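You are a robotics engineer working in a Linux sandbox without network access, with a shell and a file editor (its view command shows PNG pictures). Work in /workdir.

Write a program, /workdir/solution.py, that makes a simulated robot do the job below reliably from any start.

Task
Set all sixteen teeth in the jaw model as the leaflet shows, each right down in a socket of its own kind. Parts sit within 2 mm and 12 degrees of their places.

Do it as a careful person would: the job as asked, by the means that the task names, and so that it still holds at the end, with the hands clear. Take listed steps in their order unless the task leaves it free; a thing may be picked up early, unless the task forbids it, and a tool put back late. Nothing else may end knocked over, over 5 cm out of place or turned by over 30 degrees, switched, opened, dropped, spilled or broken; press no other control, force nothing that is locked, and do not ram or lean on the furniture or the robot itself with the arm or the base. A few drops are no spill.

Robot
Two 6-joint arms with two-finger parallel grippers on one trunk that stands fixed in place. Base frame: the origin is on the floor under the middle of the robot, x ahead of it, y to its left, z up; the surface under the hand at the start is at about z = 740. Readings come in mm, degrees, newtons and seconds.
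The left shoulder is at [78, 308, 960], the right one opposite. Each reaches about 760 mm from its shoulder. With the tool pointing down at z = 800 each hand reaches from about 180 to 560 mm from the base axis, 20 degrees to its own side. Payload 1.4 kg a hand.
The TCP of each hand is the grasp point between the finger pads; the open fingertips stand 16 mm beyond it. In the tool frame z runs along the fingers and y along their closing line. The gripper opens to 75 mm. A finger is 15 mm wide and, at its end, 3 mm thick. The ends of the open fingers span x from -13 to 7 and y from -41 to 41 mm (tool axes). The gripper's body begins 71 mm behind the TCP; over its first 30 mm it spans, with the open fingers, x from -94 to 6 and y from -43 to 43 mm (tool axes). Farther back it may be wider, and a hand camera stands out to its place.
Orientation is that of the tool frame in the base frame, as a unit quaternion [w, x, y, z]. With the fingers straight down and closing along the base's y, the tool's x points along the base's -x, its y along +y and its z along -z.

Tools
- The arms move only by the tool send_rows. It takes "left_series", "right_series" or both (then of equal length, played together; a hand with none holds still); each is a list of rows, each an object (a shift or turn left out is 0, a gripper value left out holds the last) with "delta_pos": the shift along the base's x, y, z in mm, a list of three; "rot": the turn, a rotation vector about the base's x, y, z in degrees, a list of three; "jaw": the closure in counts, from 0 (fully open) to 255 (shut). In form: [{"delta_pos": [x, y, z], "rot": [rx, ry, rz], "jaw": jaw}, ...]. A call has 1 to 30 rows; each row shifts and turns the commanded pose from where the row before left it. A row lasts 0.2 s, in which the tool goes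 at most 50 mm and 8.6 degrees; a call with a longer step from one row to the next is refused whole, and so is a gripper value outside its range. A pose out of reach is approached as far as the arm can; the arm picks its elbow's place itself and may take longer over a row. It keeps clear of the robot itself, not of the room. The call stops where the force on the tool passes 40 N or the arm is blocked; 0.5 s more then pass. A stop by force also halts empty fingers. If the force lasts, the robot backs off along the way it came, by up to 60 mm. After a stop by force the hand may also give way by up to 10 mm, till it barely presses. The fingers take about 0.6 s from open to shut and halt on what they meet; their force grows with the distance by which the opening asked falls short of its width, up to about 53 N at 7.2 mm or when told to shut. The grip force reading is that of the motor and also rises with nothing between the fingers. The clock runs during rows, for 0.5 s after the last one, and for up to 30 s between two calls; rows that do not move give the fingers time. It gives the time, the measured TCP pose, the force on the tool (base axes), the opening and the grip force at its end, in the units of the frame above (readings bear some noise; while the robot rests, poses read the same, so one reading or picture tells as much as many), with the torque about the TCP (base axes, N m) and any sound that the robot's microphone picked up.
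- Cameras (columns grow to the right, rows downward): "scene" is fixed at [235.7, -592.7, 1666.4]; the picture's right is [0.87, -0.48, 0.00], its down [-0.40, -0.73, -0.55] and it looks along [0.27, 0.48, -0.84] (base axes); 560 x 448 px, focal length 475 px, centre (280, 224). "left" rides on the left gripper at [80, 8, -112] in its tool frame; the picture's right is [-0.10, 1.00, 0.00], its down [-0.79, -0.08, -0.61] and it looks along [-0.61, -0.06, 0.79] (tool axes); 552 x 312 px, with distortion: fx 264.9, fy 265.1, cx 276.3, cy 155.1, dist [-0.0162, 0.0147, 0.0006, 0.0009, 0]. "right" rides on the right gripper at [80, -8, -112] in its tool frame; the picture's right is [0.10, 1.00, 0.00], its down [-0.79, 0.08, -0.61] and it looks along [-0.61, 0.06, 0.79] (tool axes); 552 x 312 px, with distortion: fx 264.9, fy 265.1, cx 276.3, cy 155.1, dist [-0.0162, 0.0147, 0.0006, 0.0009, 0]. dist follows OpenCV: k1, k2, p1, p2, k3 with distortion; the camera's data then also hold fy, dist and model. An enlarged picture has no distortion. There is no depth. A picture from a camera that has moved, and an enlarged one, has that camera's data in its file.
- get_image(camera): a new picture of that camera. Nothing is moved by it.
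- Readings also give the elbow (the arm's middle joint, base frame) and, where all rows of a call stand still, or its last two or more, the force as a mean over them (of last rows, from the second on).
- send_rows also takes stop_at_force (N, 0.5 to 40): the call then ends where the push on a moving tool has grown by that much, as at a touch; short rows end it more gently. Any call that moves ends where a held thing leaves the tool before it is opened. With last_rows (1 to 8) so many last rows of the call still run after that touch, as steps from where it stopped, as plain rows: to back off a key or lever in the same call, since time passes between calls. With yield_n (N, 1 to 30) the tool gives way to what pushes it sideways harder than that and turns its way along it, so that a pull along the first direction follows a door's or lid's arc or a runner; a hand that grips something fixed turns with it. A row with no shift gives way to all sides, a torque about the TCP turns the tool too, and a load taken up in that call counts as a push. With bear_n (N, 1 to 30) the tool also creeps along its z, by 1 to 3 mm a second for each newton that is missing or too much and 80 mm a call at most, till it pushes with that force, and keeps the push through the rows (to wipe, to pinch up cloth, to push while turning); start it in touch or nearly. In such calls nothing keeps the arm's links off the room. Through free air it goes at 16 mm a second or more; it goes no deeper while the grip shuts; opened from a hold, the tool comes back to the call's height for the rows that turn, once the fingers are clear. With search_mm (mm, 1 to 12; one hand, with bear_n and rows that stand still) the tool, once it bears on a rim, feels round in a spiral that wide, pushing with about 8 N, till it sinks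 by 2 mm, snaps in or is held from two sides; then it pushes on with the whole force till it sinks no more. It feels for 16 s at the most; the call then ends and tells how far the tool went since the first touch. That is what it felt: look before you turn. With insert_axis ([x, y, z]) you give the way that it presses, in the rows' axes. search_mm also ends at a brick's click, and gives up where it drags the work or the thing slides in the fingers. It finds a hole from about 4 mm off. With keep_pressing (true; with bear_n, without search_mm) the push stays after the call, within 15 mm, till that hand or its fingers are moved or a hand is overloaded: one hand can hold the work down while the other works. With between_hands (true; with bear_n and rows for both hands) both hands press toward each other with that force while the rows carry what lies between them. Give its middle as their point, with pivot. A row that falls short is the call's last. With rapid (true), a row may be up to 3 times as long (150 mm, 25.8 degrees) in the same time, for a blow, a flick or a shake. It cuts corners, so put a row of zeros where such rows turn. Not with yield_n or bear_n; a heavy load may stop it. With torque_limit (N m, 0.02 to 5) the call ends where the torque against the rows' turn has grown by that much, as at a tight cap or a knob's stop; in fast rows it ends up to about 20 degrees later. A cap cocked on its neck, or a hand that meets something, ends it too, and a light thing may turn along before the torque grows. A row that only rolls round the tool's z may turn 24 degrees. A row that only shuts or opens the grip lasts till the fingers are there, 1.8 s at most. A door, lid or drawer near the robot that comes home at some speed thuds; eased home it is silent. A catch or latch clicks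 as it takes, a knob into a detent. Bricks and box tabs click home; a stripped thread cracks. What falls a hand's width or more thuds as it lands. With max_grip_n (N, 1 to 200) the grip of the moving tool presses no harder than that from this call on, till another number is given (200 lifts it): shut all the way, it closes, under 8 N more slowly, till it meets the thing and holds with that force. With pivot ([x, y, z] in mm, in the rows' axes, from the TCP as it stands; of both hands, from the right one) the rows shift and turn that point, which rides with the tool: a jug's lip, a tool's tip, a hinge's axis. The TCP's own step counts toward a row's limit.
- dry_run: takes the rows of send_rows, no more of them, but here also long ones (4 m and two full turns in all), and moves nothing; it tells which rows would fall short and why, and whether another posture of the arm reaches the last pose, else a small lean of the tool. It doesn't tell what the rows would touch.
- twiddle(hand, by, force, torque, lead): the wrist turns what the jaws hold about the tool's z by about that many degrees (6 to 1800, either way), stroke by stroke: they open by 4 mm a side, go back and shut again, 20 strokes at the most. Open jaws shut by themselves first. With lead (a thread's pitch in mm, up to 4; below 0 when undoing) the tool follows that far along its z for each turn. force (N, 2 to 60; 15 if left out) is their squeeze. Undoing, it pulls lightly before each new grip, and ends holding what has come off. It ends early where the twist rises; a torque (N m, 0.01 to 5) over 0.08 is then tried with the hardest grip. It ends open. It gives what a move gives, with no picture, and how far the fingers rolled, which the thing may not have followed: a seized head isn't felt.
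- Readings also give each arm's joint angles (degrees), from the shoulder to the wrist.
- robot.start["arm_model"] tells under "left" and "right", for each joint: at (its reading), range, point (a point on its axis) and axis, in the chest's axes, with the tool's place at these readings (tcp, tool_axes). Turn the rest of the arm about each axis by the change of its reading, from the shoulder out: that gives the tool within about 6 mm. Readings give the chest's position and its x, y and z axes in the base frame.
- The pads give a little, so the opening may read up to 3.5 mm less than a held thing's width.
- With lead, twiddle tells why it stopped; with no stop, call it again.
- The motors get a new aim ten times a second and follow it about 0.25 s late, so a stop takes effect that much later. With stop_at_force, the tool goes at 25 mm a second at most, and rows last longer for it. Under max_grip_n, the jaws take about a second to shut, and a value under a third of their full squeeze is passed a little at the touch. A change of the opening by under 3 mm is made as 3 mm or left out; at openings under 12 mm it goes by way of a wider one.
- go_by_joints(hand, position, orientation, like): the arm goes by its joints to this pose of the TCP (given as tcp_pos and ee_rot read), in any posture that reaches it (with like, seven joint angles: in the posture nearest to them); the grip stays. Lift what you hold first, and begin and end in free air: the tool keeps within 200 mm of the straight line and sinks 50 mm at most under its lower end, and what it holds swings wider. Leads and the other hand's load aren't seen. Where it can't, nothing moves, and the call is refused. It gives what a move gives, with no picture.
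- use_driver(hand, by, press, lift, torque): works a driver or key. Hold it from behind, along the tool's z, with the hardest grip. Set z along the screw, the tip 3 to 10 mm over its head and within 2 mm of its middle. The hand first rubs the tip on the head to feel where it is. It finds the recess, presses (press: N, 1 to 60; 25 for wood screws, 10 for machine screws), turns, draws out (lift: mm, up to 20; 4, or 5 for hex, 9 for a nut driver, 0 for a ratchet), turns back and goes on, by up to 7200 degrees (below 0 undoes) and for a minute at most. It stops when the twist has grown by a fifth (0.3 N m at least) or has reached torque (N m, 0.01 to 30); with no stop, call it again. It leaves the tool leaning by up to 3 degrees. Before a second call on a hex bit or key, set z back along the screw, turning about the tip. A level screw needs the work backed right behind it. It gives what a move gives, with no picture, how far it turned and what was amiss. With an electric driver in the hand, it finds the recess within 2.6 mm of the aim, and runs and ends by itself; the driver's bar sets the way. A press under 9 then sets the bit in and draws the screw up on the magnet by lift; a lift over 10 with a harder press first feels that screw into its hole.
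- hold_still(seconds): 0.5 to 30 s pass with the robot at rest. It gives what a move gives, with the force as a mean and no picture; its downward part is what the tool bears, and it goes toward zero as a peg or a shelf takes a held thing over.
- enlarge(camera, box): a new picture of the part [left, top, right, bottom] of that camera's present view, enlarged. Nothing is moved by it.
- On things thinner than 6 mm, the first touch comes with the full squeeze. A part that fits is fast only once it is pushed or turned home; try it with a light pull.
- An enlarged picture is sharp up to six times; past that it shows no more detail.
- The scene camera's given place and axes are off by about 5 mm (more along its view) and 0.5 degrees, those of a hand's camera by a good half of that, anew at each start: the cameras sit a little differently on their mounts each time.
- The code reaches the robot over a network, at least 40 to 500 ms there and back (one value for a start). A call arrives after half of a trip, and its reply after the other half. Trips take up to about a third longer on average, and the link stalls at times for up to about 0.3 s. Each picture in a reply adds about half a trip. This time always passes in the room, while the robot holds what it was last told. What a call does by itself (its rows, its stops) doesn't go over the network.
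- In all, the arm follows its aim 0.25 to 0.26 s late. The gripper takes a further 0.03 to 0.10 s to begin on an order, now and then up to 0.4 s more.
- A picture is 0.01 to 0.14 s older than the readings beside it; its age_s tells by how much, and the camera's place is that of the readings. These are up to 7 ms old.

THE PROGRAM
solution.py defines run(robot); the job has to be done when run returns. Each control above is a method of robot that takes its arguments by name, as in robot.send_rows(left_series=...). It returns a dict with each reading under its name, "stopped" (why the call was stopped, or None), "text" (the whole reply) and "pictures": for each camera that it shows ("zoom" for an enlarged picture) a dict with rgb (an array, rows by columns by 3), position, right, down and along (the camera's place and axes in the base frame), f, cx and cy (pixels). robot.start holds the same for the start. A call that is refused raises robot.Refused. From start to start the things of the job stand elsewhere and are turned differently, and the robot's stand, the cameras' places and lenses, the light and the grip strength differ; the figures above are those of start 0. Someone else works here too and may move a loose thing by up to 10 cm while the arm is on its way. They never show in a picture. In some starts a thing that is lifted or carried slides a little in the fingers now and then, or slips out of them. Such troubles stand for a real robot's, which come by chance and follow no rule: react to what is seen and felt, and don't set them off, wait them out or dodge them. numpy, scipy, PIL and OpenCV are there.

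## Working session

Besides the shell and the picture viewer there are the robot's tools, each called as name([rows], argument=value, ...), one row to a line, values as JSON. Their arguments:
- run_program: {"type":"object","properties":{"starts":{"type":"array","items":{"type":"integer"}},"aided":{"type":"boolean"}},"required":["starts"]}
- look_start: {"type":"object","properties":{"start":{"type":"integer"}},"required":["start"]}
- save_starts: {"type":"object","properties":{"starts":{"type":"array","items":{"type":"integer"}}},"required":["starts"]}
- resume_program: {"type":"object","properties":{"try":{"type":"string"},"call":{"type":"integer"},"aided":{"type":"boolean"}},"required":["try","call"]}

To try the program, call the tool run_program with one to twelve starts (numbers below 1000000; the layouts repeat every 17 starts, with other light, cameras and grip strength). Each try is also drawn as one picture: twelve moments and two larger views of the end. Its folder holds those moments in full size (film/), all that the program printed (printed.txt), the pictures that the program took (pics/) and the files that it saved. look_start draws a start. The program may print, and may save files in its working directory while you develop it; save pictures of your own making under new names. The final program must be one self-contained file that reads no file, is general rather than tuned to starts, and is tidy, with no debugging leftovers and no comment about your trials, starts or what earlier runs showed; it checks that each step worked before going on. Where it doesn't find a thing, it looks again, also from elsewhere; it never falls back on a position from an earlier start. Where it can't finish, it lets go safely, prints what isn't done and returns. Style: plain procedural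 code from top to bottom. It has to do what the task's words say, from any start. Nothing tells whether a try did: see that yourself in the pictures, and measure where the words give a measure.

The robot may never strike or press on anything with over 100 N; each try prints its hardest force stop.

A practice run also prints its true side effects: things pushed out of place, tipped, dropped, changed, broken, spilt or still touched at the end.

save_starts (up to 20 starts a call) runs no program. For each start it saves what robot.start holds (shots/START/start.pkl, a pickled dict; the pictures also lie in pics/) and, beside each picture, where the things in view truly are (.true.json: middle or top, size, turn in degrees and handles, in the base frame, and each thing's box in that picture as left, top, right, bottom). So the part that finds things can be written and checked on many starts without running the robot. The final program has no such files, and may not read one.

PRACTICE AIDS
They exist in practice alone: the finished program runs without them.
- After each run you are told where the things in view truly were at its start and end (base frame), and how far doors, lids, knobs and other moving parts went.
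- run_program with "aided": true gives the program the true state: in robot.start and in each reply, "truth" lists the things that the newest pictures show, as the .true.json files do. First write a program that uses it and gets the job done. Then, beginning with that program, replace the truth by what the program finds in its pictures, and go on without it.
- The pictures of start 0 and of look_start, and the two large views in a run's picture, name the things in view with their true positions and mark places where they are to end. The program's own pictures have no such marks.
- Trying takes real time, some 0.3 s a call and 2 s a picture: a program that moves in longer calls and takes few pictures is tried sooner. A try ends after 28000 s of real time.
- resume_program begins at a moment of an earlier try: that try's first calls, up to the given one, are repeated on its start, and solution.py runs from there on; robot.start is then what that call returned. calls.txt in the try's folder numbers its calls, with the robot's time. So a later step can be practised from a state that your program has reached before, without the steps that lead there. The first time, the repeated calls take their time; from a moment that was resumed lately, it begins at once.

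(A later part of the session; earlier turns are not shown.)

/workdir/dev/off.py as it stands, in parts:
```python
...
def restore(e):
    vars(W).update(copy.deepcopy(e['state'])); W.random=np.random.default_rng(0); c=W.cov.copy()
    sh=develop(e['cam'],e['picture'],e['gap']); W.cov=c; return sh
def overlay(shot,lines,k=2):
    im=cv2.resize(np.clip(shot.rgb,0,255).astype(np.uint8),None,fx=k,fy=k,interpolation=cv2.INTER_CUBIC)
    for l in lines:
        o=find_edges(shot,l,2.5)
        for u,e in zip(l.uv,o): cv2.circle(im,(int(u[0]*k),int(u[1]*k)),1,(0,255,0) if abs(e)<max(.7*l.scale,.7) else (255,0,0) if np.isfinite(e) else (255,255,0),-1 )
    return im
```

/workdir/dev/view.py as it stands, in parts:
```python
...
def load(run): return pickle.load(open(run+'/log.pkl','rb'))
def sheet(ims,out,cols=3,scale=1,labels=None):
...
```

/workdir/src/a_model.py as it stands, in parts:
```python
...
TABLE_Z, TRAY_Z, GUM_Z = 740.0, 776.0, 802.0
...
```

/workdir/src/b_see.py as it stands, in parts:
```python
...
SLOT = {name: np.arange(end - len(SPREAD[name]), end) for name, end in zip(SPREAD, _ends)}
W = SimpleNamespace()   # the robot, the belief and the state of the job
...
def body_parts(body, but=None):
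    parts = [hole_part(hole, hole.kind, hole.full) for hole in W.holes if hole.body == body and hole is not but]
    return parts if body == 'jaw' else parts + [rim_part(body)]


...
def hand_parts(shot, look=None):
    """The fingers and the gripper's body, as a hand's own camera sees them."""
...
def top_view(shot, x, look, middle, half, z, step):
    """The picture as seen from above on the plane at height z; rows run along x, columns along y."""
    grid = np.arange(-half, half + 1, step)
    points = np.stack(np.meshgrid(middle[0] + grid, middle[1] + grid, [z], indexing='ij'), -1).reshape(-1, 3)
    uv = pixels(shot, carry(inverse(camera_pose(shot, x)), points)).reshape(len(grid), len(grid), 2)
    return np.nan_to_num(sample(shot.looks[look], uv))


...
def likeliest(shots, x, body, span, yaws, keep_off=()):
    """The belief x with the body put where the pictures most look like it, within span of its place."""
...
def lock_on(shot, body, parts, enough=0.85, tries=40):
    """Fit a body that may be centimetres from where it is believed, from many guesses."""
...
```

run_program(starts=[20,24,29,30,31,32,1001,5002,77777,123456])

```text
start 20: the program ran to its end; ended at 803 s after 454 calls; force stops 0; side effects: none; picture: runs/014_start20/film.png
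truly, at the start (base frame, mm): incisor tooth middle [341.0, -401.0, 776.0], turned -116.0 degrees; incisor tooth middle [545.0, 179.0, 776.0], turned -72.0 degrees; incisor tooth middle [625.0, 143.0, 776.0], turned -72.0 degrees; incisor tooth middle [426.0, -378.0, 776.0], turned -116.0 degrees; canine tooth middle [590.0, 254.0, 778.0], turned -72.0 degrees; canine tooth middle [316.0, -453.0, 778.0], turned -116.0 degrees; premolar tooth middle [563.0, 123.0, 774.0], turned -72.0 degrees; premolar tooth middle [392.0, -297.0, 774.0], turned -116.0 degrees; premolar tooth middle [401.0, -430.0, 774.0], turned -116.0 degrees; premolar tooth middle [643.0, 88.0, 774.0], turned -72.0 degrees; molar tooth middle [527.0, 234.0, 773.0], turned -72.0 degrees; molar tooth middle [375.0, -482.0, 773.0], turned -116.0 degrees; molar tooth middle [367.0, -349.0, 773.0], turned -116.0 degrees; molar tooth middle [608.0, 199.0, 773.0], turned -72.0 degrees; wisdom tooth middle [452.0, -326.0, 772.0], turned -116.0 degrees; wisdom tooth middle [580.0, 68.0, 772.0], turned -72.0 degrees
truly, at the end (base frame, mm): incisor tooth middle [502.0, -84.0, 802.0], turned 51.0 degrees; incisor tooth middle [488.0, -144.0, 802.0], turned -79.0 degrees; incisor tooth middle [487.0, -123.0, 802.0], turned -96.0 degrees; incisor tooth middle [492.0, -103.0, 802.0], turned -111.0 degrees; canine tooth middle [498.0, -164.0, 804.0], turned -52.0 degrees; canine tooth middle [521.0, -71.0, 804.0], turned -156.0 degrees; premolar tooth middle [567.0, -59.0, 800.0], turned 6.0 degrees; premolar tooth middle [515.0, -182.0, 800.0], turned 140.0 degrees; premolar tooth middle [535.0, -196.0, 800.0], turned 146.0 degrees; premolar tooth middle [544.0, -64.0, 800.0], turned 13.0 degrees;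 molar tooth middle [635.0, -57.0, 799.0], turned -1.0 degrees; molar tooth middle [593.0, -230.0, 799.0], turned -27.0 degrees; molar tooth middle [560.0, -212.0, 799.0], turned 151.0 degrees; molar tooth middle [598.0, -57.0, 799.0], turned 0.0 degrees; wisdom tooth middle [668.0, -58.0, 798.0], turned 178.0 degrees; wisdom tooth middle [623.0, -244.0, 798.0], turned -26.0 degrees

start 24: the program ran to its end; ended at 678 s after 412 calls; force stops 0; side effects: none; picture: runs/014_start24/film.png
truly, at the start (base frame, mm): incisor tooth middle [438.0, -206.0, 776.0], turned -88.0 degrees; incisor tooth middle [424.0, 443.0, 776.0], turned -41.0 degrees; incisor tooth middle [511.0, 454.0, 776.0], turned -41.0 degrees; incisor tooth middle [503.0, -146.0, 776.0], turned -88.0 degrees; canine tooth middle [424.0, 531.0, 778.0], turned -41.0 degrees; canine tooth middle [440.0, -264.0, 778.0], turned -88.0 degrees; premolar tooth middle [467.0, 404.0, 774.0], turned -41.0 degrees; premolar tooth middle [435.0, -90.0, 774.0], turned -88.0 degrees; premolar tooth middle [504.0, -204.0, 774.0], turned -88.0 degrees; premolar tooth middle [555.0, 416.0, 774.0], turned -41.0 degrees; molar tooth middle [380.0, 481.0, 773.0], turned -41.0 degrees; molar tooth middle [506.0, -262.0, 773.0], turned -88.0 degrees; molar tooth middle [437.0, -148.0, 773.0], turned -88.0 degrees; molar tooth middle [467.0, 492.0, 773.0], turned -41.0 degrees; wisdom tooth middle [501.0, -88.0, 772.0], turned -88.0 degrees; wisdom tooth middle [511.0, 366.0, 772.0], turned -41.0 degrees
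truly, at the end (base frame, mm): incisor tooth middle [473.0, 152.0, 802.0], turned -102.0 degrees; incisor tooth middle [477.0, 111.0, 802.0], turned -69.0 degrees; incisor tooth middle [487.0, 93.0, 802.0], turned -51.0 degrees; incisor tooth middle [472.0, 132.0, 802.0], turned -85.0 degrees; canine tooth middle [505.0, 79.0, 804.0], turned -25.0 degrees; canine tooth middle [483.0, 174.0, 804.0], turned -129.0 degrees; premolar tooth middle [529.0, 72.0, 800.0], turned -16.0 degrees; premolar tooth middle [520.0, 205.0, 800.0], turned 33.0 degrees; premolar tooth middle [552.0, 68.0, 800.0], turned 173.0 degrees; premolar tooth middle [501.0, 191.0, 800.0], turned 40.0 degrees; molar tooth middle [579.0, 237.0, 799.0], turned 26.0 degrees; molar tooth middle [583.0, 66.0, 799.0], turned 178.0 degrees; molar tooth middle [620.0, 65.0, 799.0], turned 0.0 degrees; molar tooth middle [546.0, 221.0, 799.0], turned 30.0 degrees; wisdom tooth middle [609.0, 252.0, 798.0], turned 27.0 degrees; wisdom tooth middle [653.0, 65.0, 798.0], turned 1.0 degrees

start 29: the program ran to its end; ended at 782 s after 479 calls; force stops 0; side effects: none; picture: runs/014_start29/film.png
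truly, at the start (base frame, mm): incisor tooth middle [430.0, -304.0, 776.0], turned -105.0 degrees; incisor tooth middle [514.0, 291.0, 776.0], turned -94.0 degrees; incisor tooth middle [576.0, 228.0, 776.0], turned -94.0 degrees; incisor tooth middle [508.0, -265.0, 776.0], turned -105.0 degrees; canine tooth middle [584.0, 344.0, 778.0], turned -94.0 degrees; canine tooth middle [415.0, -360.0, 778.0], turned -105.0 degrees; premolar tooth middle [510.0, 233.0, 774.0], turned -94.0 degrees; premolar tooth middle [459.0, -192.0, 774.0], turned -105.0 degrees; premolar tooth middle [494.0, -321.0, 774.0], turned -105.0 degrees; premolar tooth middle [572.0, 171.0, 774.0], turned -94.0 degrees; molar tooth middle [519.0, 349.0, 773.0], turned -94.0 degrees; molar tooth middle [479.0, -377.0, 773.0], turned -105.0 degrees; molar tooth middle [445.0, -248.0, 773.0], turned -105.0 degrees; molar tooth middle [580.0, 286.0, 773.0], turned -94.0 degrees; wisdom tooth middle [523.0, -209.0, 772.0], turned -105.0 degrees; wisdom tooth middle [506.0, 175.0, 772.0], turned -94.0 degrees
truly, at the end (base frame, mm): incisor tooth middle [493.0, 4.0, 802.0], turned -98.0 degrees; incisor tooth middle [498.0, -37.0, 802.0], turned 115.0 degrees; incisor tooth middle [493.0, -17.0, 802.0], turned -82.0 degrees; incisor tooth middle [499.0, 24.0, 802.0], turned -116.0 degrees; canine tooth middle [514.0, 41.0, 804.0], turned -143.0 degrees; canine tooth middle [513.0, -55.0, 804.0], turned 142.0 degrees; premolar tooth middle [535.0, 54.0, 800.0], turned 26.0 degrees; premolar tooth middle [535.0, -68.0, 800.0], turned 153.0 degrees; premolar tooth middle [556.0, -78.0, 800.0], turned 160.0 degrees; premolar tooth middle [557.0, 64.0, 800.0], turned 20.0 degrees; molar tooth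 middle [622.0, 81.0, 799.0], turned -167.0 degrees; molar tooth middle [586.0, -87.0, 799.0], turned 164.0 degrees; molar tooth middle [621.0, -96.0, 799.0], turned 167.0 degrees; molar tooth middle [586.0, 73.0, 799.0], turned -165.0 degrees; wisdom tooth middle [654.0, -104.0, 798.0], turned 167.0 degrees; wisdom tooth middle [654.0, 89.0, 798.0], turned 13.0 degrees

start 30: the program ran to its end; ended at 303 s after 158 calls; force stops 0; side effects: none; picture: runs/014_start30/film.png
truly, at the start (base frame, mm): incisor tooth middle [497.0, -208.0, 776.0], turned -96.0 degrees; incisor tooth middle [455.0, 466.0, 776.0], turned -88.0 degrees; incisor tooth middle [523.0, 410.0, 776.0], turned -88.0 degrees; incisor tooth middle [569.0, -157.0, 776.0], turned -96.0 degrees; canine tooth middle [519.0, 526.0, 778.0], turned -88.0 degrees; canine tooth middle [491.0, -265.0, 778.0], turned -96.0 degrees; premolar tooth middle [457.0, 408.0, 774.0], turned -88.0 degrees; premolar tooth middle [509.0, -92.0, 774.0], turned -96.0 degrees; premolar tooth middle [563.0, -214.0, 774.0], turned -96.0 degrees; premolar tooth middle [525.0, 352.0, 774.0], turned -88.0 degrees; molar tooth middle [453.0, 524.0, 773.0], turned -88.0 degrees; molar tooth middle [557.0, -272.0, 773.0], turned -96.0 degrees; molar tooth middle [503.0, -150.0, 773.0], turned -96.0 degrees; molar tooth middle [521.0, 468.0, 773.0], turned -88.0 degrees; wisdom tooth middle [574.0, -99.0, 772.0], turned -96.0 degrees; wisdom tooth middle [459.0, 350.0, 772.0], turned -88.0 degrees
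truly, at the end (base frame, mm): incisor tooth middle [497.0, -208.0, 776.0], turned -96.0 degrees; incisor tooth middle [455.0, 466.0, 776.0], turned -88.0 degrees; incisor tooth middle [523.0, 410.0, 776.0], turned -88.0 degrees; incisor tooth middle [569.0, -157.0, 776.0], turned -96.0 degrees; canine tooth middle [519.0, 526.0, 778.0], turned -88.0 degrees; canine tooth middle [491.0, -265.0, 778.0], turned -96.0 degrees; premolar tooth middle [457.0, 408.0, 774.0], turned -88.0 degrees; premolar tooth middle [509.0, -92.0, 774.0], turned -96.0 degrees; premolar tooth middle [563.0, -214.0, 774.0], turned -96.0 degrees; molar tooth middle [604.0, 240.0, 799.0], turned -153.0 degrees; molar tooth middle [610.0, 68.0, 799.0], turned 179.0 degrees; molar tooth middle [379.0, -217.0, 753.0], turned -60.0 degrees; molar tooth middle [646.0, 68.0, 799.0], turned -179.0 degrees; wisdom tooth middle [634.0, 256.0, 798.0], turned -153.0 degrees; wisdom tooth middle [680.0, 69.0, 798.0], turned -178.0 degrees; tooth holder middle [533.0, -182.0, 758.0], turned -96.0 degrees
molar the arm was stopped on its way 302.4

start 31: the program ran to its end; ended at 736 s after 445 calls; force stops 0; side effects: none; picture: runs/014_start31/film.png
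truly, at the start (base frame, mm): incisor tooth middle [432.0, -387.0, 776.0], turned -124.0 degrees; incisor tooth middle [548.0, 217.0, 776.0], turned -83.0 degrees; incisor tooth middle [620.0, 167.0, 776.0], turned -83.0 degrees; incisor tooth middle [519.0, -376.0, 776.0], turned -124.0 degrees; canine tooth middle [607.0, 282.0, 778.0], turned -83.0 degrees; canine tooth middle [399.0, -435.0, 778.0], turned -124.0 degrees; premolar tooth middle [555.0, 160.0, 774.0], turned -83.0 degrees; premolar tooth middle [497.0, -291.0, 774.0], turned -124.0 degrees; premolar tooth middle [486.0, -424.0, 774.0], turned -124.0 degrees; premolar tooth middle [627.0, 110.0, 774.0], turned -83.0 degrees; molar tooth middle [541.0, 275.0, 773.0], turned -83.0 degrees; molar tooth middle [454.0, -472.0, 773.0], turned -124.0 degrees; molar tooth middle [464.0, -339.0, 773.0], turned -124.0 degrees; molar tooth middle [613.0, 225.0, 773.0], turned -83.0 degrees; wisdom tooth middle [551.0, -328.0, 772.0], turned -124.0 degrees; wisdom tooth middle [561.0, 102.0, 772.0], turned -83.0 degrees
truly, at the end (base frame, mm): incisor tooth middle [497.0, -69.0, 802.0], turned -110.0 degrees; incisor tooth middle [494.0, -110.0, 802.0], turned -77.0 degrees; incisor tooth middle [493.0, -89.0, 802.0], turned -94.0 degrees; incisor tooth middle [507.0, -50.0, 802.0], turned -127.0 degrees; canine tooth middle [505.0, -130.0, 804.0], turned -50.0 degrees; canine tooth middle [525.0, -36.0, 804.0], turned -154.0 degrees; premolar tooth middle [572.0, -23.0, 800.0], turned 8.0 degrees; premolar tooth middle [523.0, -147.0, 800.0], turned 142.0 degrees; premolar tooth middle [543.0, -162.0, 800.0], turned 148.0 degrees; premolar tooth middle [549.0, -28.0, 800.0], turned 14.0 degrees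; molar tooth middle [639.0, -19.0, 799.0], turned 1.0 degrees; molar tooth middle [602.0, -192.0, 799.0], turned 155.0 degrees; molar tooth middle [569.0, -176.0, 799.0], turned 153.0 degrees; molar tooth middle [603.0, -20.0, 799.0], turned 3.0 degrees; wisdom tooth middle [633.0, -206.0, 798.0], turned 155.0 degrees; wisdom tooth middle [673.0, -19.0, 798.0], turned 1.0 degrees

start 32: the program ran to its end; ended at 786 s after 447 calls; force stops 0; side effects: none; picture: runs/014_start32/film.png
truly, at the start (base frame, mm): incisor tooth middle [536.0, -325.0, 776.0], turned -103.0 degrees; incisor tooth middle [507.0, 329.0, 776.0], turned -103.0 degrees; incisor tooth middle [558.0, 258.0, 776.0], turned -103.0 degrees; incisor tooth middle [614.0, -283.0, 776.0], turned -103.0 degrees; canine tooth middle [584.0, 371.0, 778.0], turned -103.0 degrees; canine tooth middle [523.0, -381.0, 778.0], turned -103.0 degrees; premolar tooth middle [494.0, 273.0, 774.0], turned -103.0 degrees; premolar tooth middle [563.0, -212.0, 774.0], turned -103.0 degrees; premolar tooth middle [601.0, -340.0, 774.0], turned -103.0 degrees; premolar tooth middle [546.0, 202.0, 774.0], turned -103.0 degrees; molar tooth middle [520.0, 386.0, 773.0], turned -103.0 degrees; molar tooth middle [588.0, -396.0, 773.0], turned -103.0 degrees; molar tooth middle [550.0, -268.0, 773.0], turned -103.0 degrees; molar tooth middle [571.0, 315.0, 773.0], turned -103.0 degrees; wisdom tooth middle [627.0, -227.0, 772.0], turned -103.0 degrees; wisdom tooth middle [481.0, 216.0, 772.0], turned -103.0 degrees
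truly, at the end (base frame, mm): incisor tooth middle [506.0, 29.0, 802.0], turned -117.0 degrees; incisor tooth middle [503.0, -32.0, 802.0], turned 113.0 degrees; incisor tooth middle [499.0, -11.0, 802.0], turned 96.0 degrees; incisor tooth middle [499.0, 10.0, 802.0], turned -100.0 degrees; canine tooth middle [521.0, 47.0, 804.0], turned -144.0 degrees; canine tooth middle [517.0, -50.0, 804.0], turned 140.0 degrees; premolar tooth middle [543.0, 59.0, 800.0], turned -156.0 degrees; premolar tooth middle [559.0, -74.0, 800.0], turned 158.0 degrees; premolar tooth middle [538.0, -63.0, 800.0], turned 151.0 degrees; premolar tooth middle [565.0, 67.0, 800.0], turned -162.0 degrees; molar tooth middle [595.0, 75.0, 799.0], turned -167.0 degrees; molar tooth middle [588.0, -84.0, 799.0], turned 162.0 degrees; molar tooth middle [624.0, -94.0, 799.0], turned 165.0 degrees; molar tooth middle [631.0, 83.0, 799.0], turned -169.0 degrees; wisdom tooth middle [656.0, -103.0, 798.0], turned 165.0 degrees; wisdom tooth middle [664.0, 89.0, 798.0], turned -170.0 degrees

start 1001: the program ran to its end; ended at 757 s after 446 calls; force stops 0; side effects: none; picture: runs/014_start1001/film.png
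truly, at the start (base frame, mm): incisor tooth middle [536.0, -325.0, 776.0], turned -103.0 degrees; incisor tooth middle [507.0, 329.0, 776.0], turned -103.0 degrees; incisor tooth middle [558.0, 258.0, 776.0], turned -103.0 degrees; incisor tooth middle [614.0, -283.0, 776.0], turned -103.0 degrees; canine tooth middle [584.0, 371.0, 778.0], turned -103.0 degrees; canine tooth middle [523.0, -381.0, 778.0], turned -103.0 degrees; premolar tooth middle [494.0, 273.0, 774.0], turned -103.0 degrees; premolar tooth middle [563.0, -212.0, 774.0], turned -103.0 degrees; premolar tooth middle [601.0, -340.0, 774.0], turned -103.0 degrees; premolar tooth middle [546.0, 202.0, 774.0], turned -103.0 degrees; molar tooth middle [520.0, 386.0, 773.0], turned -103.0 degrees; molar tooth middle [588.0, -396.0, 773.0], turned -103.0 degrees; molar tooth middle [550.0, -268.0, 773.0], turned -103.0 degrees; molar tooth middle [571.0, 315.0, 773.0], turned -103.0 degrees; wisdom tooth middle [627.0, -227.0, 772.0], turned -103.0 degrees; wisdom tooth middle [481.0, 216.0, 772.0], turned -103.0 degrees
truly, at the end (base frame, mm): incisor tooth middle [506.0, 29.0, 802.0], turned -119.0 degrees; incisor tooth middle [503.0, -32.0, 802.0], turned 112.0 degrees; incisor tooth middle [499.0, -11.0, 802.0], turned 95.0 degrees; incisor tooth middle [499.0, 10.0, 802.0], turned -100.0 degrees; canine tooth middle [521.0, 47.0, 804.0], turned -144.0 degrees; canine tooth middle [517.0, -50.0, 804.0], turned 140.0 degrees; premolar tooth middle [565.0, 67.0, 800.0], turned -163.0 degrees; premolar tooth middle [560.0, -74.0, 800.0], turned 157.0 degrees; premolar tooth middle [538.0, -64.0, 800.0], turned 152.0 degrees; premolar tooth middle [543.0, 59.0, 800.0], turned -155.0 degrees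; molar tooth middle [595.0, 75.0, 799.0], turned -167.0 degrees; molar tooth middle [588.0, -84.0, 799.0], turned -18.0 degrees; molar tooth middle [550.0, -268.0, 773.0], turned -104.0 degrees; molar tooth middle [631.0, 83.0, 799.0], turned -169.0 degrees; wisdom tooth middle [656.0, -103.0, 798.0], turned 163.0 degrees; wisdom tooth middle [664.0, 89.0, 798.0], turned -170.0 degrees
molar lost the tooth 199.8

start 5002: the program ran to its end; ended at 827 s after 435 calls; force stops 0; side effects: none; picture: runs/014_start5002/film.png
truly, at the start (base frame, mm): incisor tooth middle [497.0, -406.0, 776.0], turned -85.0 degrees; incisor tooth middle [477.0, 252.0, 776.0], turned -92.0 degrees; incisor tooth middle [541.0, 192.0, 776.0], turned -92.0 degrees; incisor tooth middle [558.0, -342.0, 776.0], turned -85.0 degrees; canine tooth middle [544.0, 308.0, 778.0], turned -92.0 degrees; canine tooth middle [503.0, -464.0, 778.0], turned -85.0 degrees; premolar tooth middle [475.0, 194.0, 774.0], turned -92.0 degrees; premolar tooth middle [487.0, -291.0, 774.0], turned -85.0 degrees; premolar tooth middle [563.0, -400.0, 774.0], turned -85.0 degrees; premolar tooth middle [539.0, 134.0, 774.0], turned -92.0 degrees; molar tooth middle [478.0, 310.0, 773.0], turned -92.0 degrees; molar tooth middle [568.0, -458.0, 773.0], turned -85.0 degrees; molar tooth middle [492.0, -348.0, 773.0], turned -85.0 degrees; molar tooth middle [543.0, 250.0, 773.0], turned -92.0 degrees; wisdom tooth middle [553.0, -285.0, 772.0], turned -85.0 degrees; wisdom tooth middle [473.0, 136.0, 772.0], turned -92.0 degrees
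truly, at the end (base frame, mm): incisor tooth middle [500.0, -49.0, 802.0], turned 75.0 degrees; incisor tooth middle [501.0, -90.0, 802.0], turned -70.0 degrees; incisor tooth middle [498.0, -69.0, 802.0], turned -86.0 degrees; incisor tooth middle [508.0, -29.0, 802.0], turned 59.0 degrees; canine tooth middle [513.0, -109.0, 804.0], turned 136.0 degrees; canine tooth middle [524.0, -13.0, 804.0], turned 32.0 degrees; premolar tooth middle [569.0, 4.0, 800.0], turned 14.0 degrees; premolar tooth middle [534.0, -124.0, 800.0], turned -32.0 degrees; premolar tooth middle [554.0, -136.0, 800.0], turned -26.0 degrees; premolar tooth middle [546.0, -2.0, 800.0], turned 20.0 degrees; molar tooth middle [599.0, 10.0, 799.0], turned -171.0 degrees; molar tooth middle [617.0, -161.0, 799.0], turned -19.0 degrees; molar tooth middle [583.0, -148.0, 799.0], turned -22.0 degrees; molar tooth middle [636.0, 16.0, 799.0], turned 7.0 degrees; wisdom tooth middle [648.0, -172.0, 798.0], turned -18.0 degrees; wisdom tooth middle [669.0, 20.0, 798.0], turned 6.0 degrees

start 77777: the program ran to its end; ended at 89 s after 32 calls; force stops 0; side effects: none; picture: runs/014_start77777/film.png
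truly, at the start (base frame, mm): incisor tooth middle [503.0, 351.0, 776.0], turned -79.0 degrees; canine tooth middle [557.0, 420.0, 778.0], turned -79.0 degrees; canine tooth middle [484.0, -366.0, 778.0], turned -79.0 degrees; premolar tooth middle [453.0, -195.0, 774.0], turned -79.0 degrees; premolar tooth middle [539.0, -297.0, 774.0], turned -79.0 degrees; molar tooth middle [492.0, 408.0, 773.0], turned -79.0 degrees; molar tooth middle [549.0, -354.0, 773.0], turned -79.0 degrees; molar tooth middle [463.0, -252.0, 773.0], turned -79.0 degrees; molar tooth middle [568.0, 363.0, 773.0], turned -79.0 degrees; wisdom tooth middle [524.0, 237.0, 772.0], turned -79.0 degrees; yellow filler cap middle [317.0, 679.0, 748.0], turned 4.0 degrees; tooth holder middle [501.0, -274.0, 758.0], turned -79.0 degrees; black thumb nut middle [283.0, 752.0, 747.0], turned 4.0 degrees; tooth holder middle [541.0, 329.0, 758.0], turned -79.0 degrees; black thumb nut middle [348.0, 756.0, 747.0], turned 4.0 degrees; clear jar lid middle [473.0, 754.0, 754.0], turned -80.0 degrees
truly, at the end (base frame, mm): incisor tooth middle [474.0, -309.0, 776.0], turned -80.0 degrees; incisor tooth middle [503.0, 351.0, 776.0], turned -79.0 degrees; incisor tooth middle [579.0, 306.0, 776.0], turned -79.0 degrees; incisor tooth middle [528.0, -240.0, 776.0], turned -79.0 degrees; canine tooth middle [557.0, 420.0, 778.0], turned -79.0 degrees; canine tooth middle [484.0, -366.0, 778.0], turned -79.0 degrees; premolar tooth middle [514.0, 294.0, 774.0], turned -79.0 degrees; premolar tooth middle [539.0, -297.0, 774.0], turned -79.0 degrees; premolar tooth middle [589.0, 249.0, 774.0], turned -79.0 degrees; molar tooth middle [492.0, 408.0, 773.0], turned -79.0 degrees; molar tooth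 middle [549.0, -354.0, 773.0], turned -79.0 degrees; molar tooth middle [463.0, -252.0, 773.0], turned -79.0 degrees; molar tooth middle [568.0, 363.0, 773.0], turned -79.0 degrees; wisdom tooth middle [518.0, -183.0, 772.0], turned -79.0 degrees; wisdom tooth middle [524.0, 237.0, 772.0], turned -79.0 degrees; tooth holder middle [541.0, 329.0, 758.0], turned -79.0 degrees
 3))
    ~~~~^^^^^^^^^^^^^^^^^^^^^^^^^^^^^^^^^^^^^^^^^^
  File "solution.py", line 866, in find
    raise Trouble('the ' + body + ' is not to be found')
<run_path>.Trouble: the jaw is not to be found

start 123456: the program ran to its end; ended at 863 s after 432 calls; force stops 0; side effects: none; picture: runs/014_start123456/film.png
truly, at the start (base frame, mm): incisor tooth middle [474.0, -309.0, 776.0], turned -80.0 degrees; incisor tooth middle [503.0, 351.0, 776.0], turned -79.0 degrees; incisor tooth middle [579.0, 306.0, 776.0], turned -79.0 degrees; incisor tooth middle [528.0, -240.0, 776.0], turned -79.0 degrees; canine tooth middle [557.0, 420.0, 778.0], turned -79.0 degrees; canine tooth middle [484.0, -366.0, 778.0], turned -79.0 degrees; premolar tooth middle [514.0, 294.0, 774.0], turned -79.0 degrees; premolar tooth middle [453.0, -195.0, 774.0], turned -79.0 degrees; premolar tooth middle [539.0, -297.0, 774.0], turned -79.0 degrees; premolar tooth middle [589.0, 249.0, 774.0], turned -79.0 degrees; molar tooth middle [492.0, 408.0, 773.0], turned -79.0 degrees; molar tooth middle [549.0, -354.0, 773.0], turned -79.0 degrees; molar tooth middle [568.0, 363.0, 773.0], turned -79.0 degrees; wisdom tooth middle [524.0, 237.0, 772.0], turned -79.0 degrees; yellow filler cap middle [317.0, 679.0, 748.0], turned 4.0 degrees; tooth holder middle [501.0, -274.0, 758.0],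 turned -79.0 degrees
truly, at the end (base frame, mm): incisor tooth middle [520.0, 41.0, 802.0], turned 86.0 degrees; incisor tooth middle [521.0, 20.0, 802.0], turned -78.0 degrees; incisor tooth middle [527.0, 1.0, 802.0], turned -61.0 degrees; incisor tooth middle [524.0, 62.0, 802.0], turned 68.0 degrees; canine tooth middle [544.0, -16.0, 804.0], turned 146.0 degrees; canine tooth middle [537.0, 80.0, 804.0], turned 42.0 degrees; premolar tooth middle [558.0, 95.0, 800.0], turned 30.0 degrees; premolar tooth middle [565.0, -28.0, 800.0], turned 157.0 degrees; premolar tooth middle [588.0, -36.0, 800.0], turned -16.0 degrees; premolar tooth middle [579.0, 105.0, 800.0], turned 24.0 degrees; molar tooth middle [643.0, 127.0, 799.0], turned -162.0 degrees; molar tooth middle [654.0, -50.0, 799.0], turned -9.0 degrees; molar tooth middle [618.0, -43.0, 799.0], turned -15.0 degrees; molar tooth middle [608.0, 116.0, 799.0], turned 19.0 degrees; wisdom tooth middle [687.0, -55.0, 798.0], turned -7.0 degrees; wisdom tooth middle [675.0, 137.0, 798.0], turned 16.0 degrees
```

```bash
cd /workdir && tail -n 22 runs/014_start30/trace.txt | cut -c1-330 | head -19; echo; grep -n -B14 -A4 TROUBLE runs/014_start1001/trace.txt | cut -c1-330; echo; grep -h "TEXT\|STOP" runs/014_*/trace.txt | cut -c1-200 | sort | uniq -c
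```

```text
  PLACE cost [0.54] at [0. 0. 4.] rot [  0.  -0. 180.] gap 29.9
   pic 46 track share 0.90/392 att 0 jaw moved [ 2.19 -0.15  4.15]
      steer [136.97  -3.5  -37.63] -> [ 2.51 -2.67  3.57] rot [ 0.39 -0.3  -0.21] F [-0.7, -0.7, 0.0] gap 29.9 t 264.5
   pic 47 track share 0.89/125 att 0 jaw moved [-0.45  1.64  1.95]
   pic 47 see_held share 0.63/112 att  held moved [ 0.08 -0.08  0.41] x [ 0.03 -0.08  0.43  0.16  0.76  0.01]
      steer [ 1.87 -1.25 -0.24] -> [-0.55 -0.52 -1.07] rot [ 0.03  0.24 -0.  ] F [2.1, 2.4, 0.1] gap 29.9 t 266.0
      steer [ -0.55  -0.52 -31.07] -> [-0.34  0.25 -2.51] rot [-0.12  0.4   0.05] F [-0.5, 0.1, -0.2] gap 29.9 t 267.9
      steer [ 0.  0. 42.] -> [-0.29  0.07  7.76] rot [ 0.24 -0.41  0.1 ] F [-6.0, -5.2, -1.1] gap 36.9 t 271.5
   pic 48 track share 0.67/156 att 0 jaw moved [-0.97  0.34 -0.46]
PICK call 143 t 271.5 left tray 1#17:mol -> jaw#5:mol [ 0 57  0] cost 1.9 seat [ 497.65 -146.56  775.87] -> [566.85 227.06 802.07]
   pic 49 track share 0.84/514 att 0 tray 1 moved [0.17 1.9  0.66]
      steer [ -7.23 -90.61 -32.23] -> [-2.22 -0.16 -3.69] rot [ 0.19  0.53 -0.01] F [6.0, -3.8, -0.4] gap 40.8 t 293.9
   pic 50 track share 0.71/369 att 0 tray 1 moved [0.85 0.84 0.01]
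      steer [-1.4  -1.04 -5.71] -> [ 0.4  -0.11  0.89] rot [0.06 0.02 0.12] F [-7.9, 5.3, 1.2] gap 40.8 t 295.4
      steer [  0.4   -0.11 -22.11] -> [-0.27 -0.56  0.06] rot [-0.04  0.06  0.03] F [-5.7, 3.5, 0.8] gap 40.8 t 296.6
      steer [ 0.  0. 44.] -> [ 1.52 -1.17  8.18] rot [-0.45 -0.43 -0.06] F [3.8, -2.1, -0.9] gap 29.9 t 300.0
   pic 51 see_held share 0.64/113 att  held moved [-0.04  0.07  1.4 ] x [ 0.03  0.09  1.22 -0.94  1.09  0.04]
  PLACE cost [0.5] at [0. 0. 4.] rot [0. 0. 0.] gap 29.9
   STOP stopped in row 6 (left hand): the held thing left the tool; the commanded pose is now the measured one time: 302.4 left_tcp_pos: [498.4, -127.1, 900.2] left_ee_rot: [0.294, 0.638, 0.631, -0.329] left_wrist_force: [5.9, -2.9, -0.9] left_ft_torque: [0.0, 0.05, 0.01] left_finger_gap: 15.0 left_grasp_force: 0.0 left_joint an

56-      steer [  0.74   0.24 -27.04] -> [-0.5   0.24 -5.  ] rot [-0.08  0.41  0.02] F [0.0, -0.6, 0.2] gap 25.5 t 169.1
57-      steer [-0.5   0.24 -5.  ] -> [-0.55  0.29 -1.76] rot [0.12 0.25 0.14] F [2.1, 0.7, 1.2] gap 25.5 t 170.1
58-      steer [ 0.  0. 42.] -> [-0.27 -0.25  4.72] rot [ 0.06 -0.17 -0.13] F [3.4, 1.9, -0.1] gap 32.5 t 173.5
59-   pic 30 track share 0.85/103 att 0 jaw moved [-0.93 -0.64 -0.24]
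60-PICK call 90 t 173.5 right tray 2#25:mol -> jaw#14:mol [ 0 39  0] cost 0.9 seat [ 548.98 -270.16  775.93] -> [623.3  -94.56 802.06]
61-   pic 31 track share 0.85/558 att 0 tray 2 moved [-0.14 -0.84 -1.27]
62-      steer [ 14.49  57.23 -30.13] -> [-1.31  1.13 -3.05] rot [-0.3   0.59  0.09] F [-0.4, -0.2, 0.8] gap 41.5 t 185.3
63-   pic 32 track share 0.85/804 att 0 tray 2 moved [-0.67  0.17  0.52]
64-      steer [-1.    1.68 -4.58] -> [ 0.09  0.08 -0.88] rot [-0.26 -0.18 -0.01] F [0.4, -0.2, -0.3] gap 41.5 t 186.6
65-      steer [  0.09   0.08 -23.88] -> [-0.69  0.19  0.21] rot [ 0.02 -0.01  0.15] F [-5.5, 1.0, 1.1] gap 41.5 t 187.8
66-   STOP stopped in row 6 (right hand): the held thing left the tool; the commanded pose is now the measured one time: 191.8 left_tcp_pos: [173.4, 501.1, 1009.1] left_ee_rot: [0.0, -0.499, 0.866, 0.002] left_wrist_force: [-0.1, 1.0, -0.1] left_ft_torque: [0.0, 0.01, -0.02] left_finger_gap: 32.8 left_grasp_force: 0.1 left_joint
67-      steer [ 0.  0. 44.] -> [0.59 0.01 7.42] rot [ 0.16 -0.61  0.04] F [-0.9, 1.1, 0.7] gap 5.2 t 191.8
68-   pic 33 see_held share 0.11/110 att  held moved [-0.48  0.39  1.58] x [-0.54  0.34  1.32  0.93 -1.36  0.06]
69-  PLACE cost [0.49] at [0. 0. 4.] rot [  0.  -0. 180.] gap 5.2
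70:TROUBLE lost the tooth
71-      steer [ 0.  0. 40.] -> [ 0.1  -0.09  6.64] rot [ 0.37 -0.57 -0.09] F [-0.1, -0.3, -2.4] gap 41.5 t 203.1
72-PICK call 106 t 203.1 left tray 1#21:mol -> jaw#6:mol [ 0 39  0] cost 0.9 seat [567.92 316.3  776.02] -> [629.48  83.54 802.06]
73-   pic 36 track share 0.81/564 att 0 tray 1 moved [ 0.4   0.86 -1.23]
74-      steer [ 11.35  56.09 -29.94] -> [-2.23  4.29 -1.62] rot [-0.15  0.32  0.15] F [-7.0, 1.0, 0.4] gap 40.9 t 222.9

      1    STOP stopped in row 6 (left hand): the held thing left the tool; the commanded pose is now the measured one time: 302.4 left_tcp_pos: [498.4, -127.1, 900.2] left_ee_rot: [0.294, 0.638, 0.631, -0.32
      1    STOP stopped in row 6 (right hand): the held thing left the tool; the commanded pose is now the measured one time: 191.8 left_tcp_pos: [173.4, 501.1, 1009.1] left_ee_rot: [0.0, -0.499, 0.866, 0.002
```

View /workdir/runs/014_start77777/film.png

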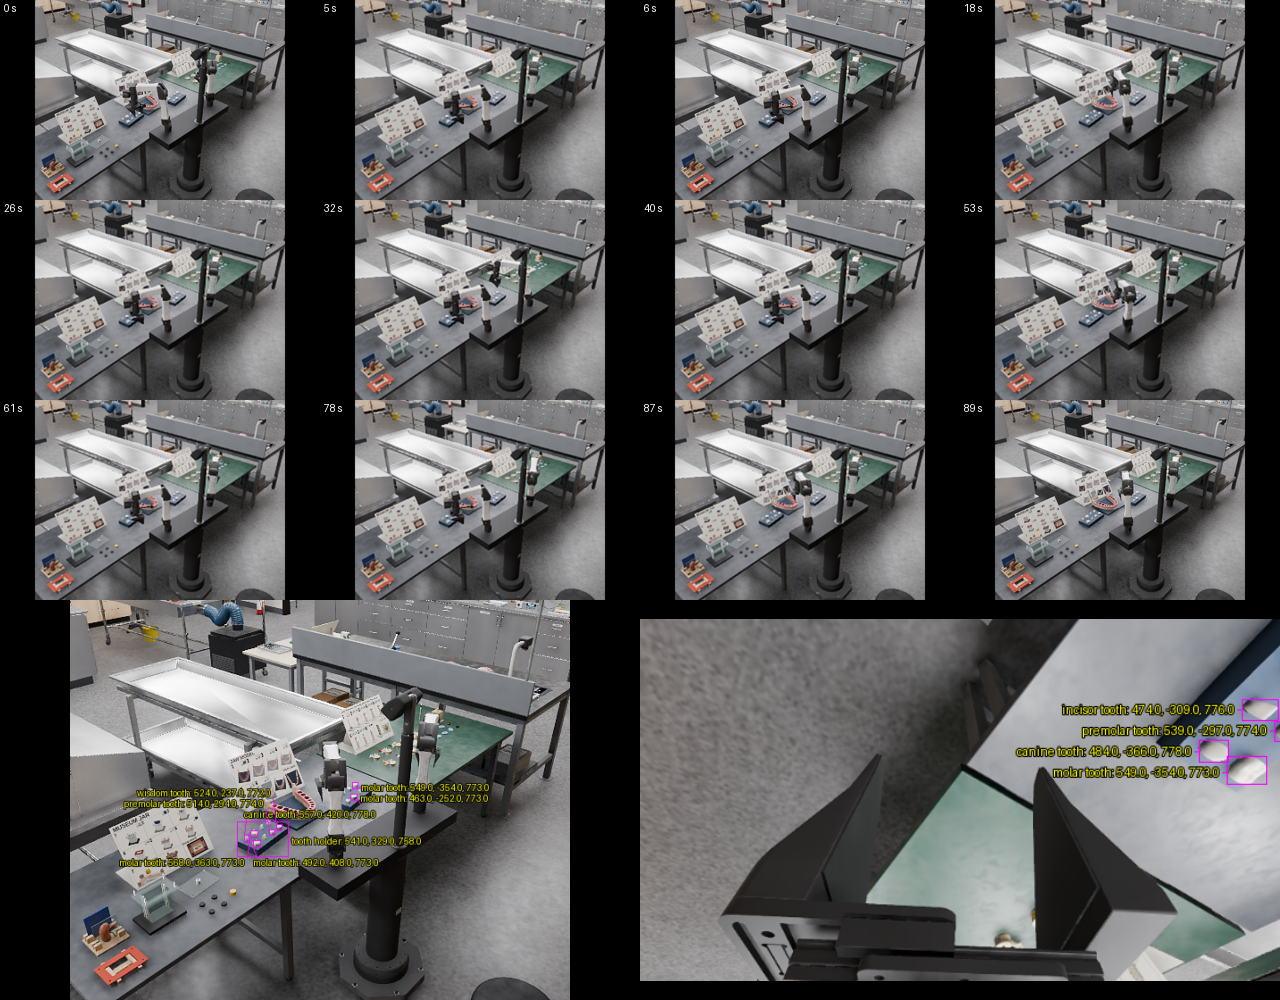

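```bash
cd /workdir && cat dev/ov.py dev/view.py && cat runs/014_start77777/trace.txt | cut -c1-250 | head -8 && python3 dev/ov.py 014_start77777 "[0,1,2,3,4,5]" 3 1
```

```text
import sys,cv2,numpy as np; sys.path.insert(0,'/workdir/dev')
from view import *
import glob
run=glob.glob('/workdir/runs/'+sys.argv[1]+'*')[0]; L=load(run); idx=[i%len(L) for i in eval(sys.argv[2]) if i<len(L)]; ims=[]
k=float(sys.argv[4]) if len(sys.argv)>4 else 1
for i in idx:
    im=cv2.resize(L[i]['rgb'],None,fx=k,fy=k,interpolation=cv2.INTER_CUBIC if k>1 else cv2.INTER_AREA)
    for f in L[i]['fits']:
        for look,uv in f:
            for u in uv[::2]: cv2.circle(im,(int(u[0]*k),int(u[1]*k)),0 if k<1.3 else 1,(0,255,0) if look!='root' else (0,0,255),-1)
    ims.append(im[:int(360*k)] if L[i]['cam']!='scene' else cv2.resize(im,None,fx=.7,fy=.7))
sheet(ims,'/workdir/pics/m.png',int(sys.argv[3]) if len(sys.argv)>3 else 3,1,[f"{i} {L[i]['cam']} {L[i]['tag']}" for i in idx])
import pickle,sys,numpy as np
from PIL import Image, ImageDraw
def load(run): return pickle.load(open(run+'/log.pkl','rb'))
def sheet(ims,out,cols=3,scale=1,labels=None):
    w=max(i.shape[1] for i in ims);h=max(i.shape[0] for i in ims)
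    rows=(len(ims)+cols-1)//cols
    W=Image.new('RGB',(w*cols,h*rows)); D=ImageDraw.Draw(W)
    for j,im in enumerate(ims):
        W.paste(Image.fromarray(np.ascontiguousarray(im).astype(np.uint8)),((j%cols)*w,(j//cols)*h))
        if labels: D.text(((j%cols)*w+3,(j//cols)*h+3),str(labels[j]),fill=(255,255,0))
    if scale!=1: W=W.resize((int(W.width*scale),int(W.height*scale)),Image.LANCZOS)
    W.save(out)
if __name__=='__main__':
    L=load(sys.argv[1]); idx=eval(sys.argv[2]) if len(sys.argv)>2 else range(len(L))
    idx=[i for i in idx if i<len(L)]
    sheet([L[i]['rgb'] for i in idx],'/workdir/pics/m.png',int(sys.argv[3]) if len(sys.argv)>3 else 3,float(sys.argv[4]) if len(sys.argv)>4 else 1,[f"{i} {L[i].get('tag','')}" for i in idx])
   pic 3 measure_camera share 0.96/69 att  tool moved [-0.38  1.09 -3.15]
Traceback (most recent call last):
  File "solution.py", line 1072, in run
    try: (experiment if 'experiment' in globals() else _run)(_Robot(robot))
         ~~~~~~~~~~~~~~~~~~~~~~~~~~~~~~~~~~~~~~~~~~~~~~~~~~~^^^^^^^^^^^^^^^
  File "solution.py", line 992, in run
    survey()
    ~~~~~~^^
```

View /workdir/pics/m.png

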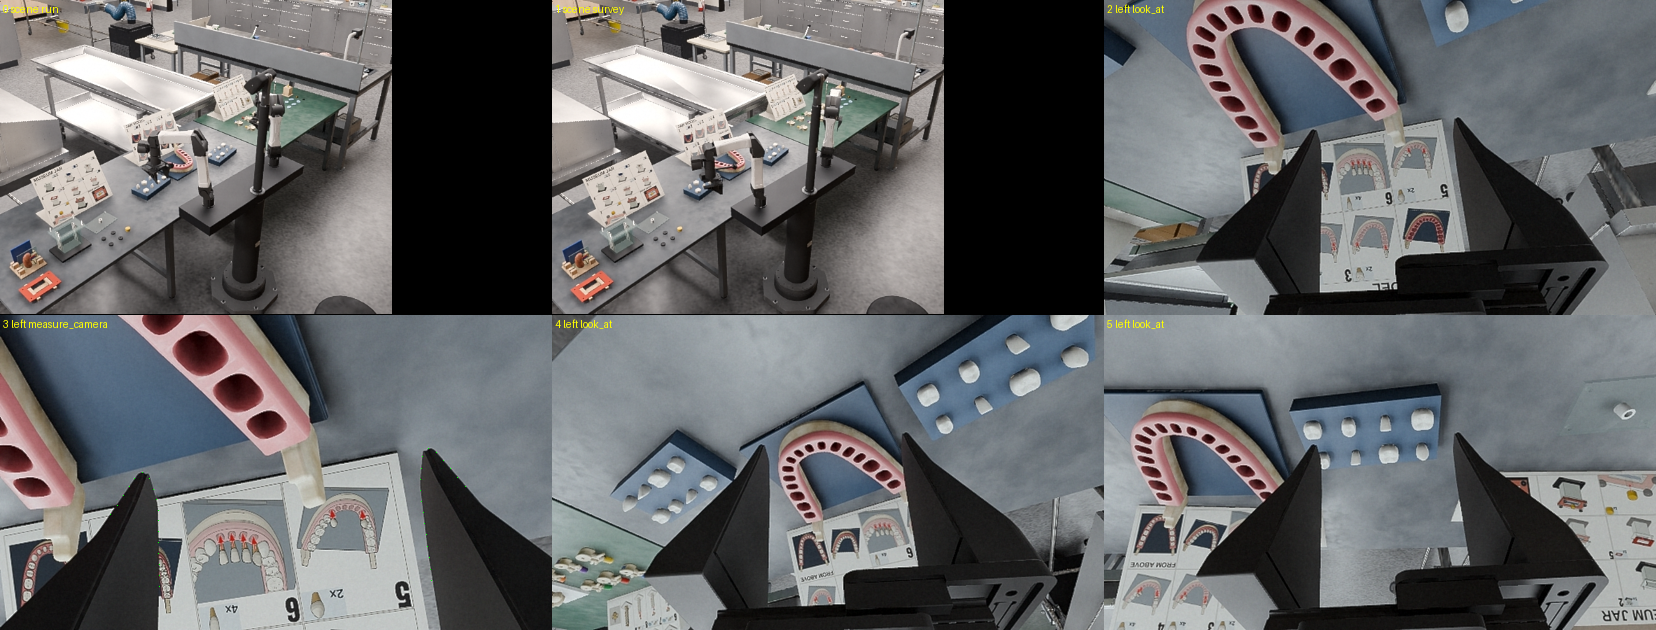

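```bash
cd /workdir && cat > dev/t19.py <<'E'
exec(open('/workdir/dev/off.py').read())
L=load('/workdir/runs/014_start77777'); print([(e['cam'],e['tag']) for e in L])
ims=[]
for idx in ([0,1],[4,5,6,7]):
    shots=[restore(L[i]) for i in idx]
    W.x[SLOT['jaw']]=520,0,GUM_Z,0
    x=likeliest(shots,W.x,'jaw',330,np.arange(-45,46,3)); print(x[SLOT['jaw']])
    v=[top_view(s,W.x,'gum',(520,0),552,802,3) for s in shots]
    ims+=[np.dstack([a*255]*3) for a in v+[np.max(v,0)]]
for i in (2,8,13):
    if i<len(L):
        sh=restore(L[i]); print(i,W.x[SLOT['jaw']]); r=lock_on(sh,'jaw',body_parts('jaw')+hand_parts(sh)); print(r.share,r.count,r.x[SLOT['jaw']])
        ims.append(cv2.resize(overlay(sh,r.lines,1),(369,208)))
sheet(ims,'/workdir/pics/m.png',4)
E
python3 dev/t19.py
```

```text
[('scene', 'run'), ('scene', 'survey'), ('left', 'look_at'), ('left', 'measure_camera'), ('left', 'look_at'), ('left', 'look_at'), ('right', 'look_at'), ('right', 'look_at'), ('left', 'look_at'), ('left', 'look_at'), ('left', 'look_at'), ('right', 'look_at'), ('right', 'look_at'), ('left', 'look_at')]
[592.  99. 802.  42.]
[535. 330. 802.  33.]
2 [592.  99. 802.  42.]
0.08633093525179857 417 [590.33  97.55 802.02  35.87]
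8 [535. 330. 802.  33.]
0.04419889502762431 362 [525.76 316.54 802.01  34.81]
13 [253. 129. 802. -33.]
0.04057971014492753 345 [256.34 117.89 802.01 -37.86]
```

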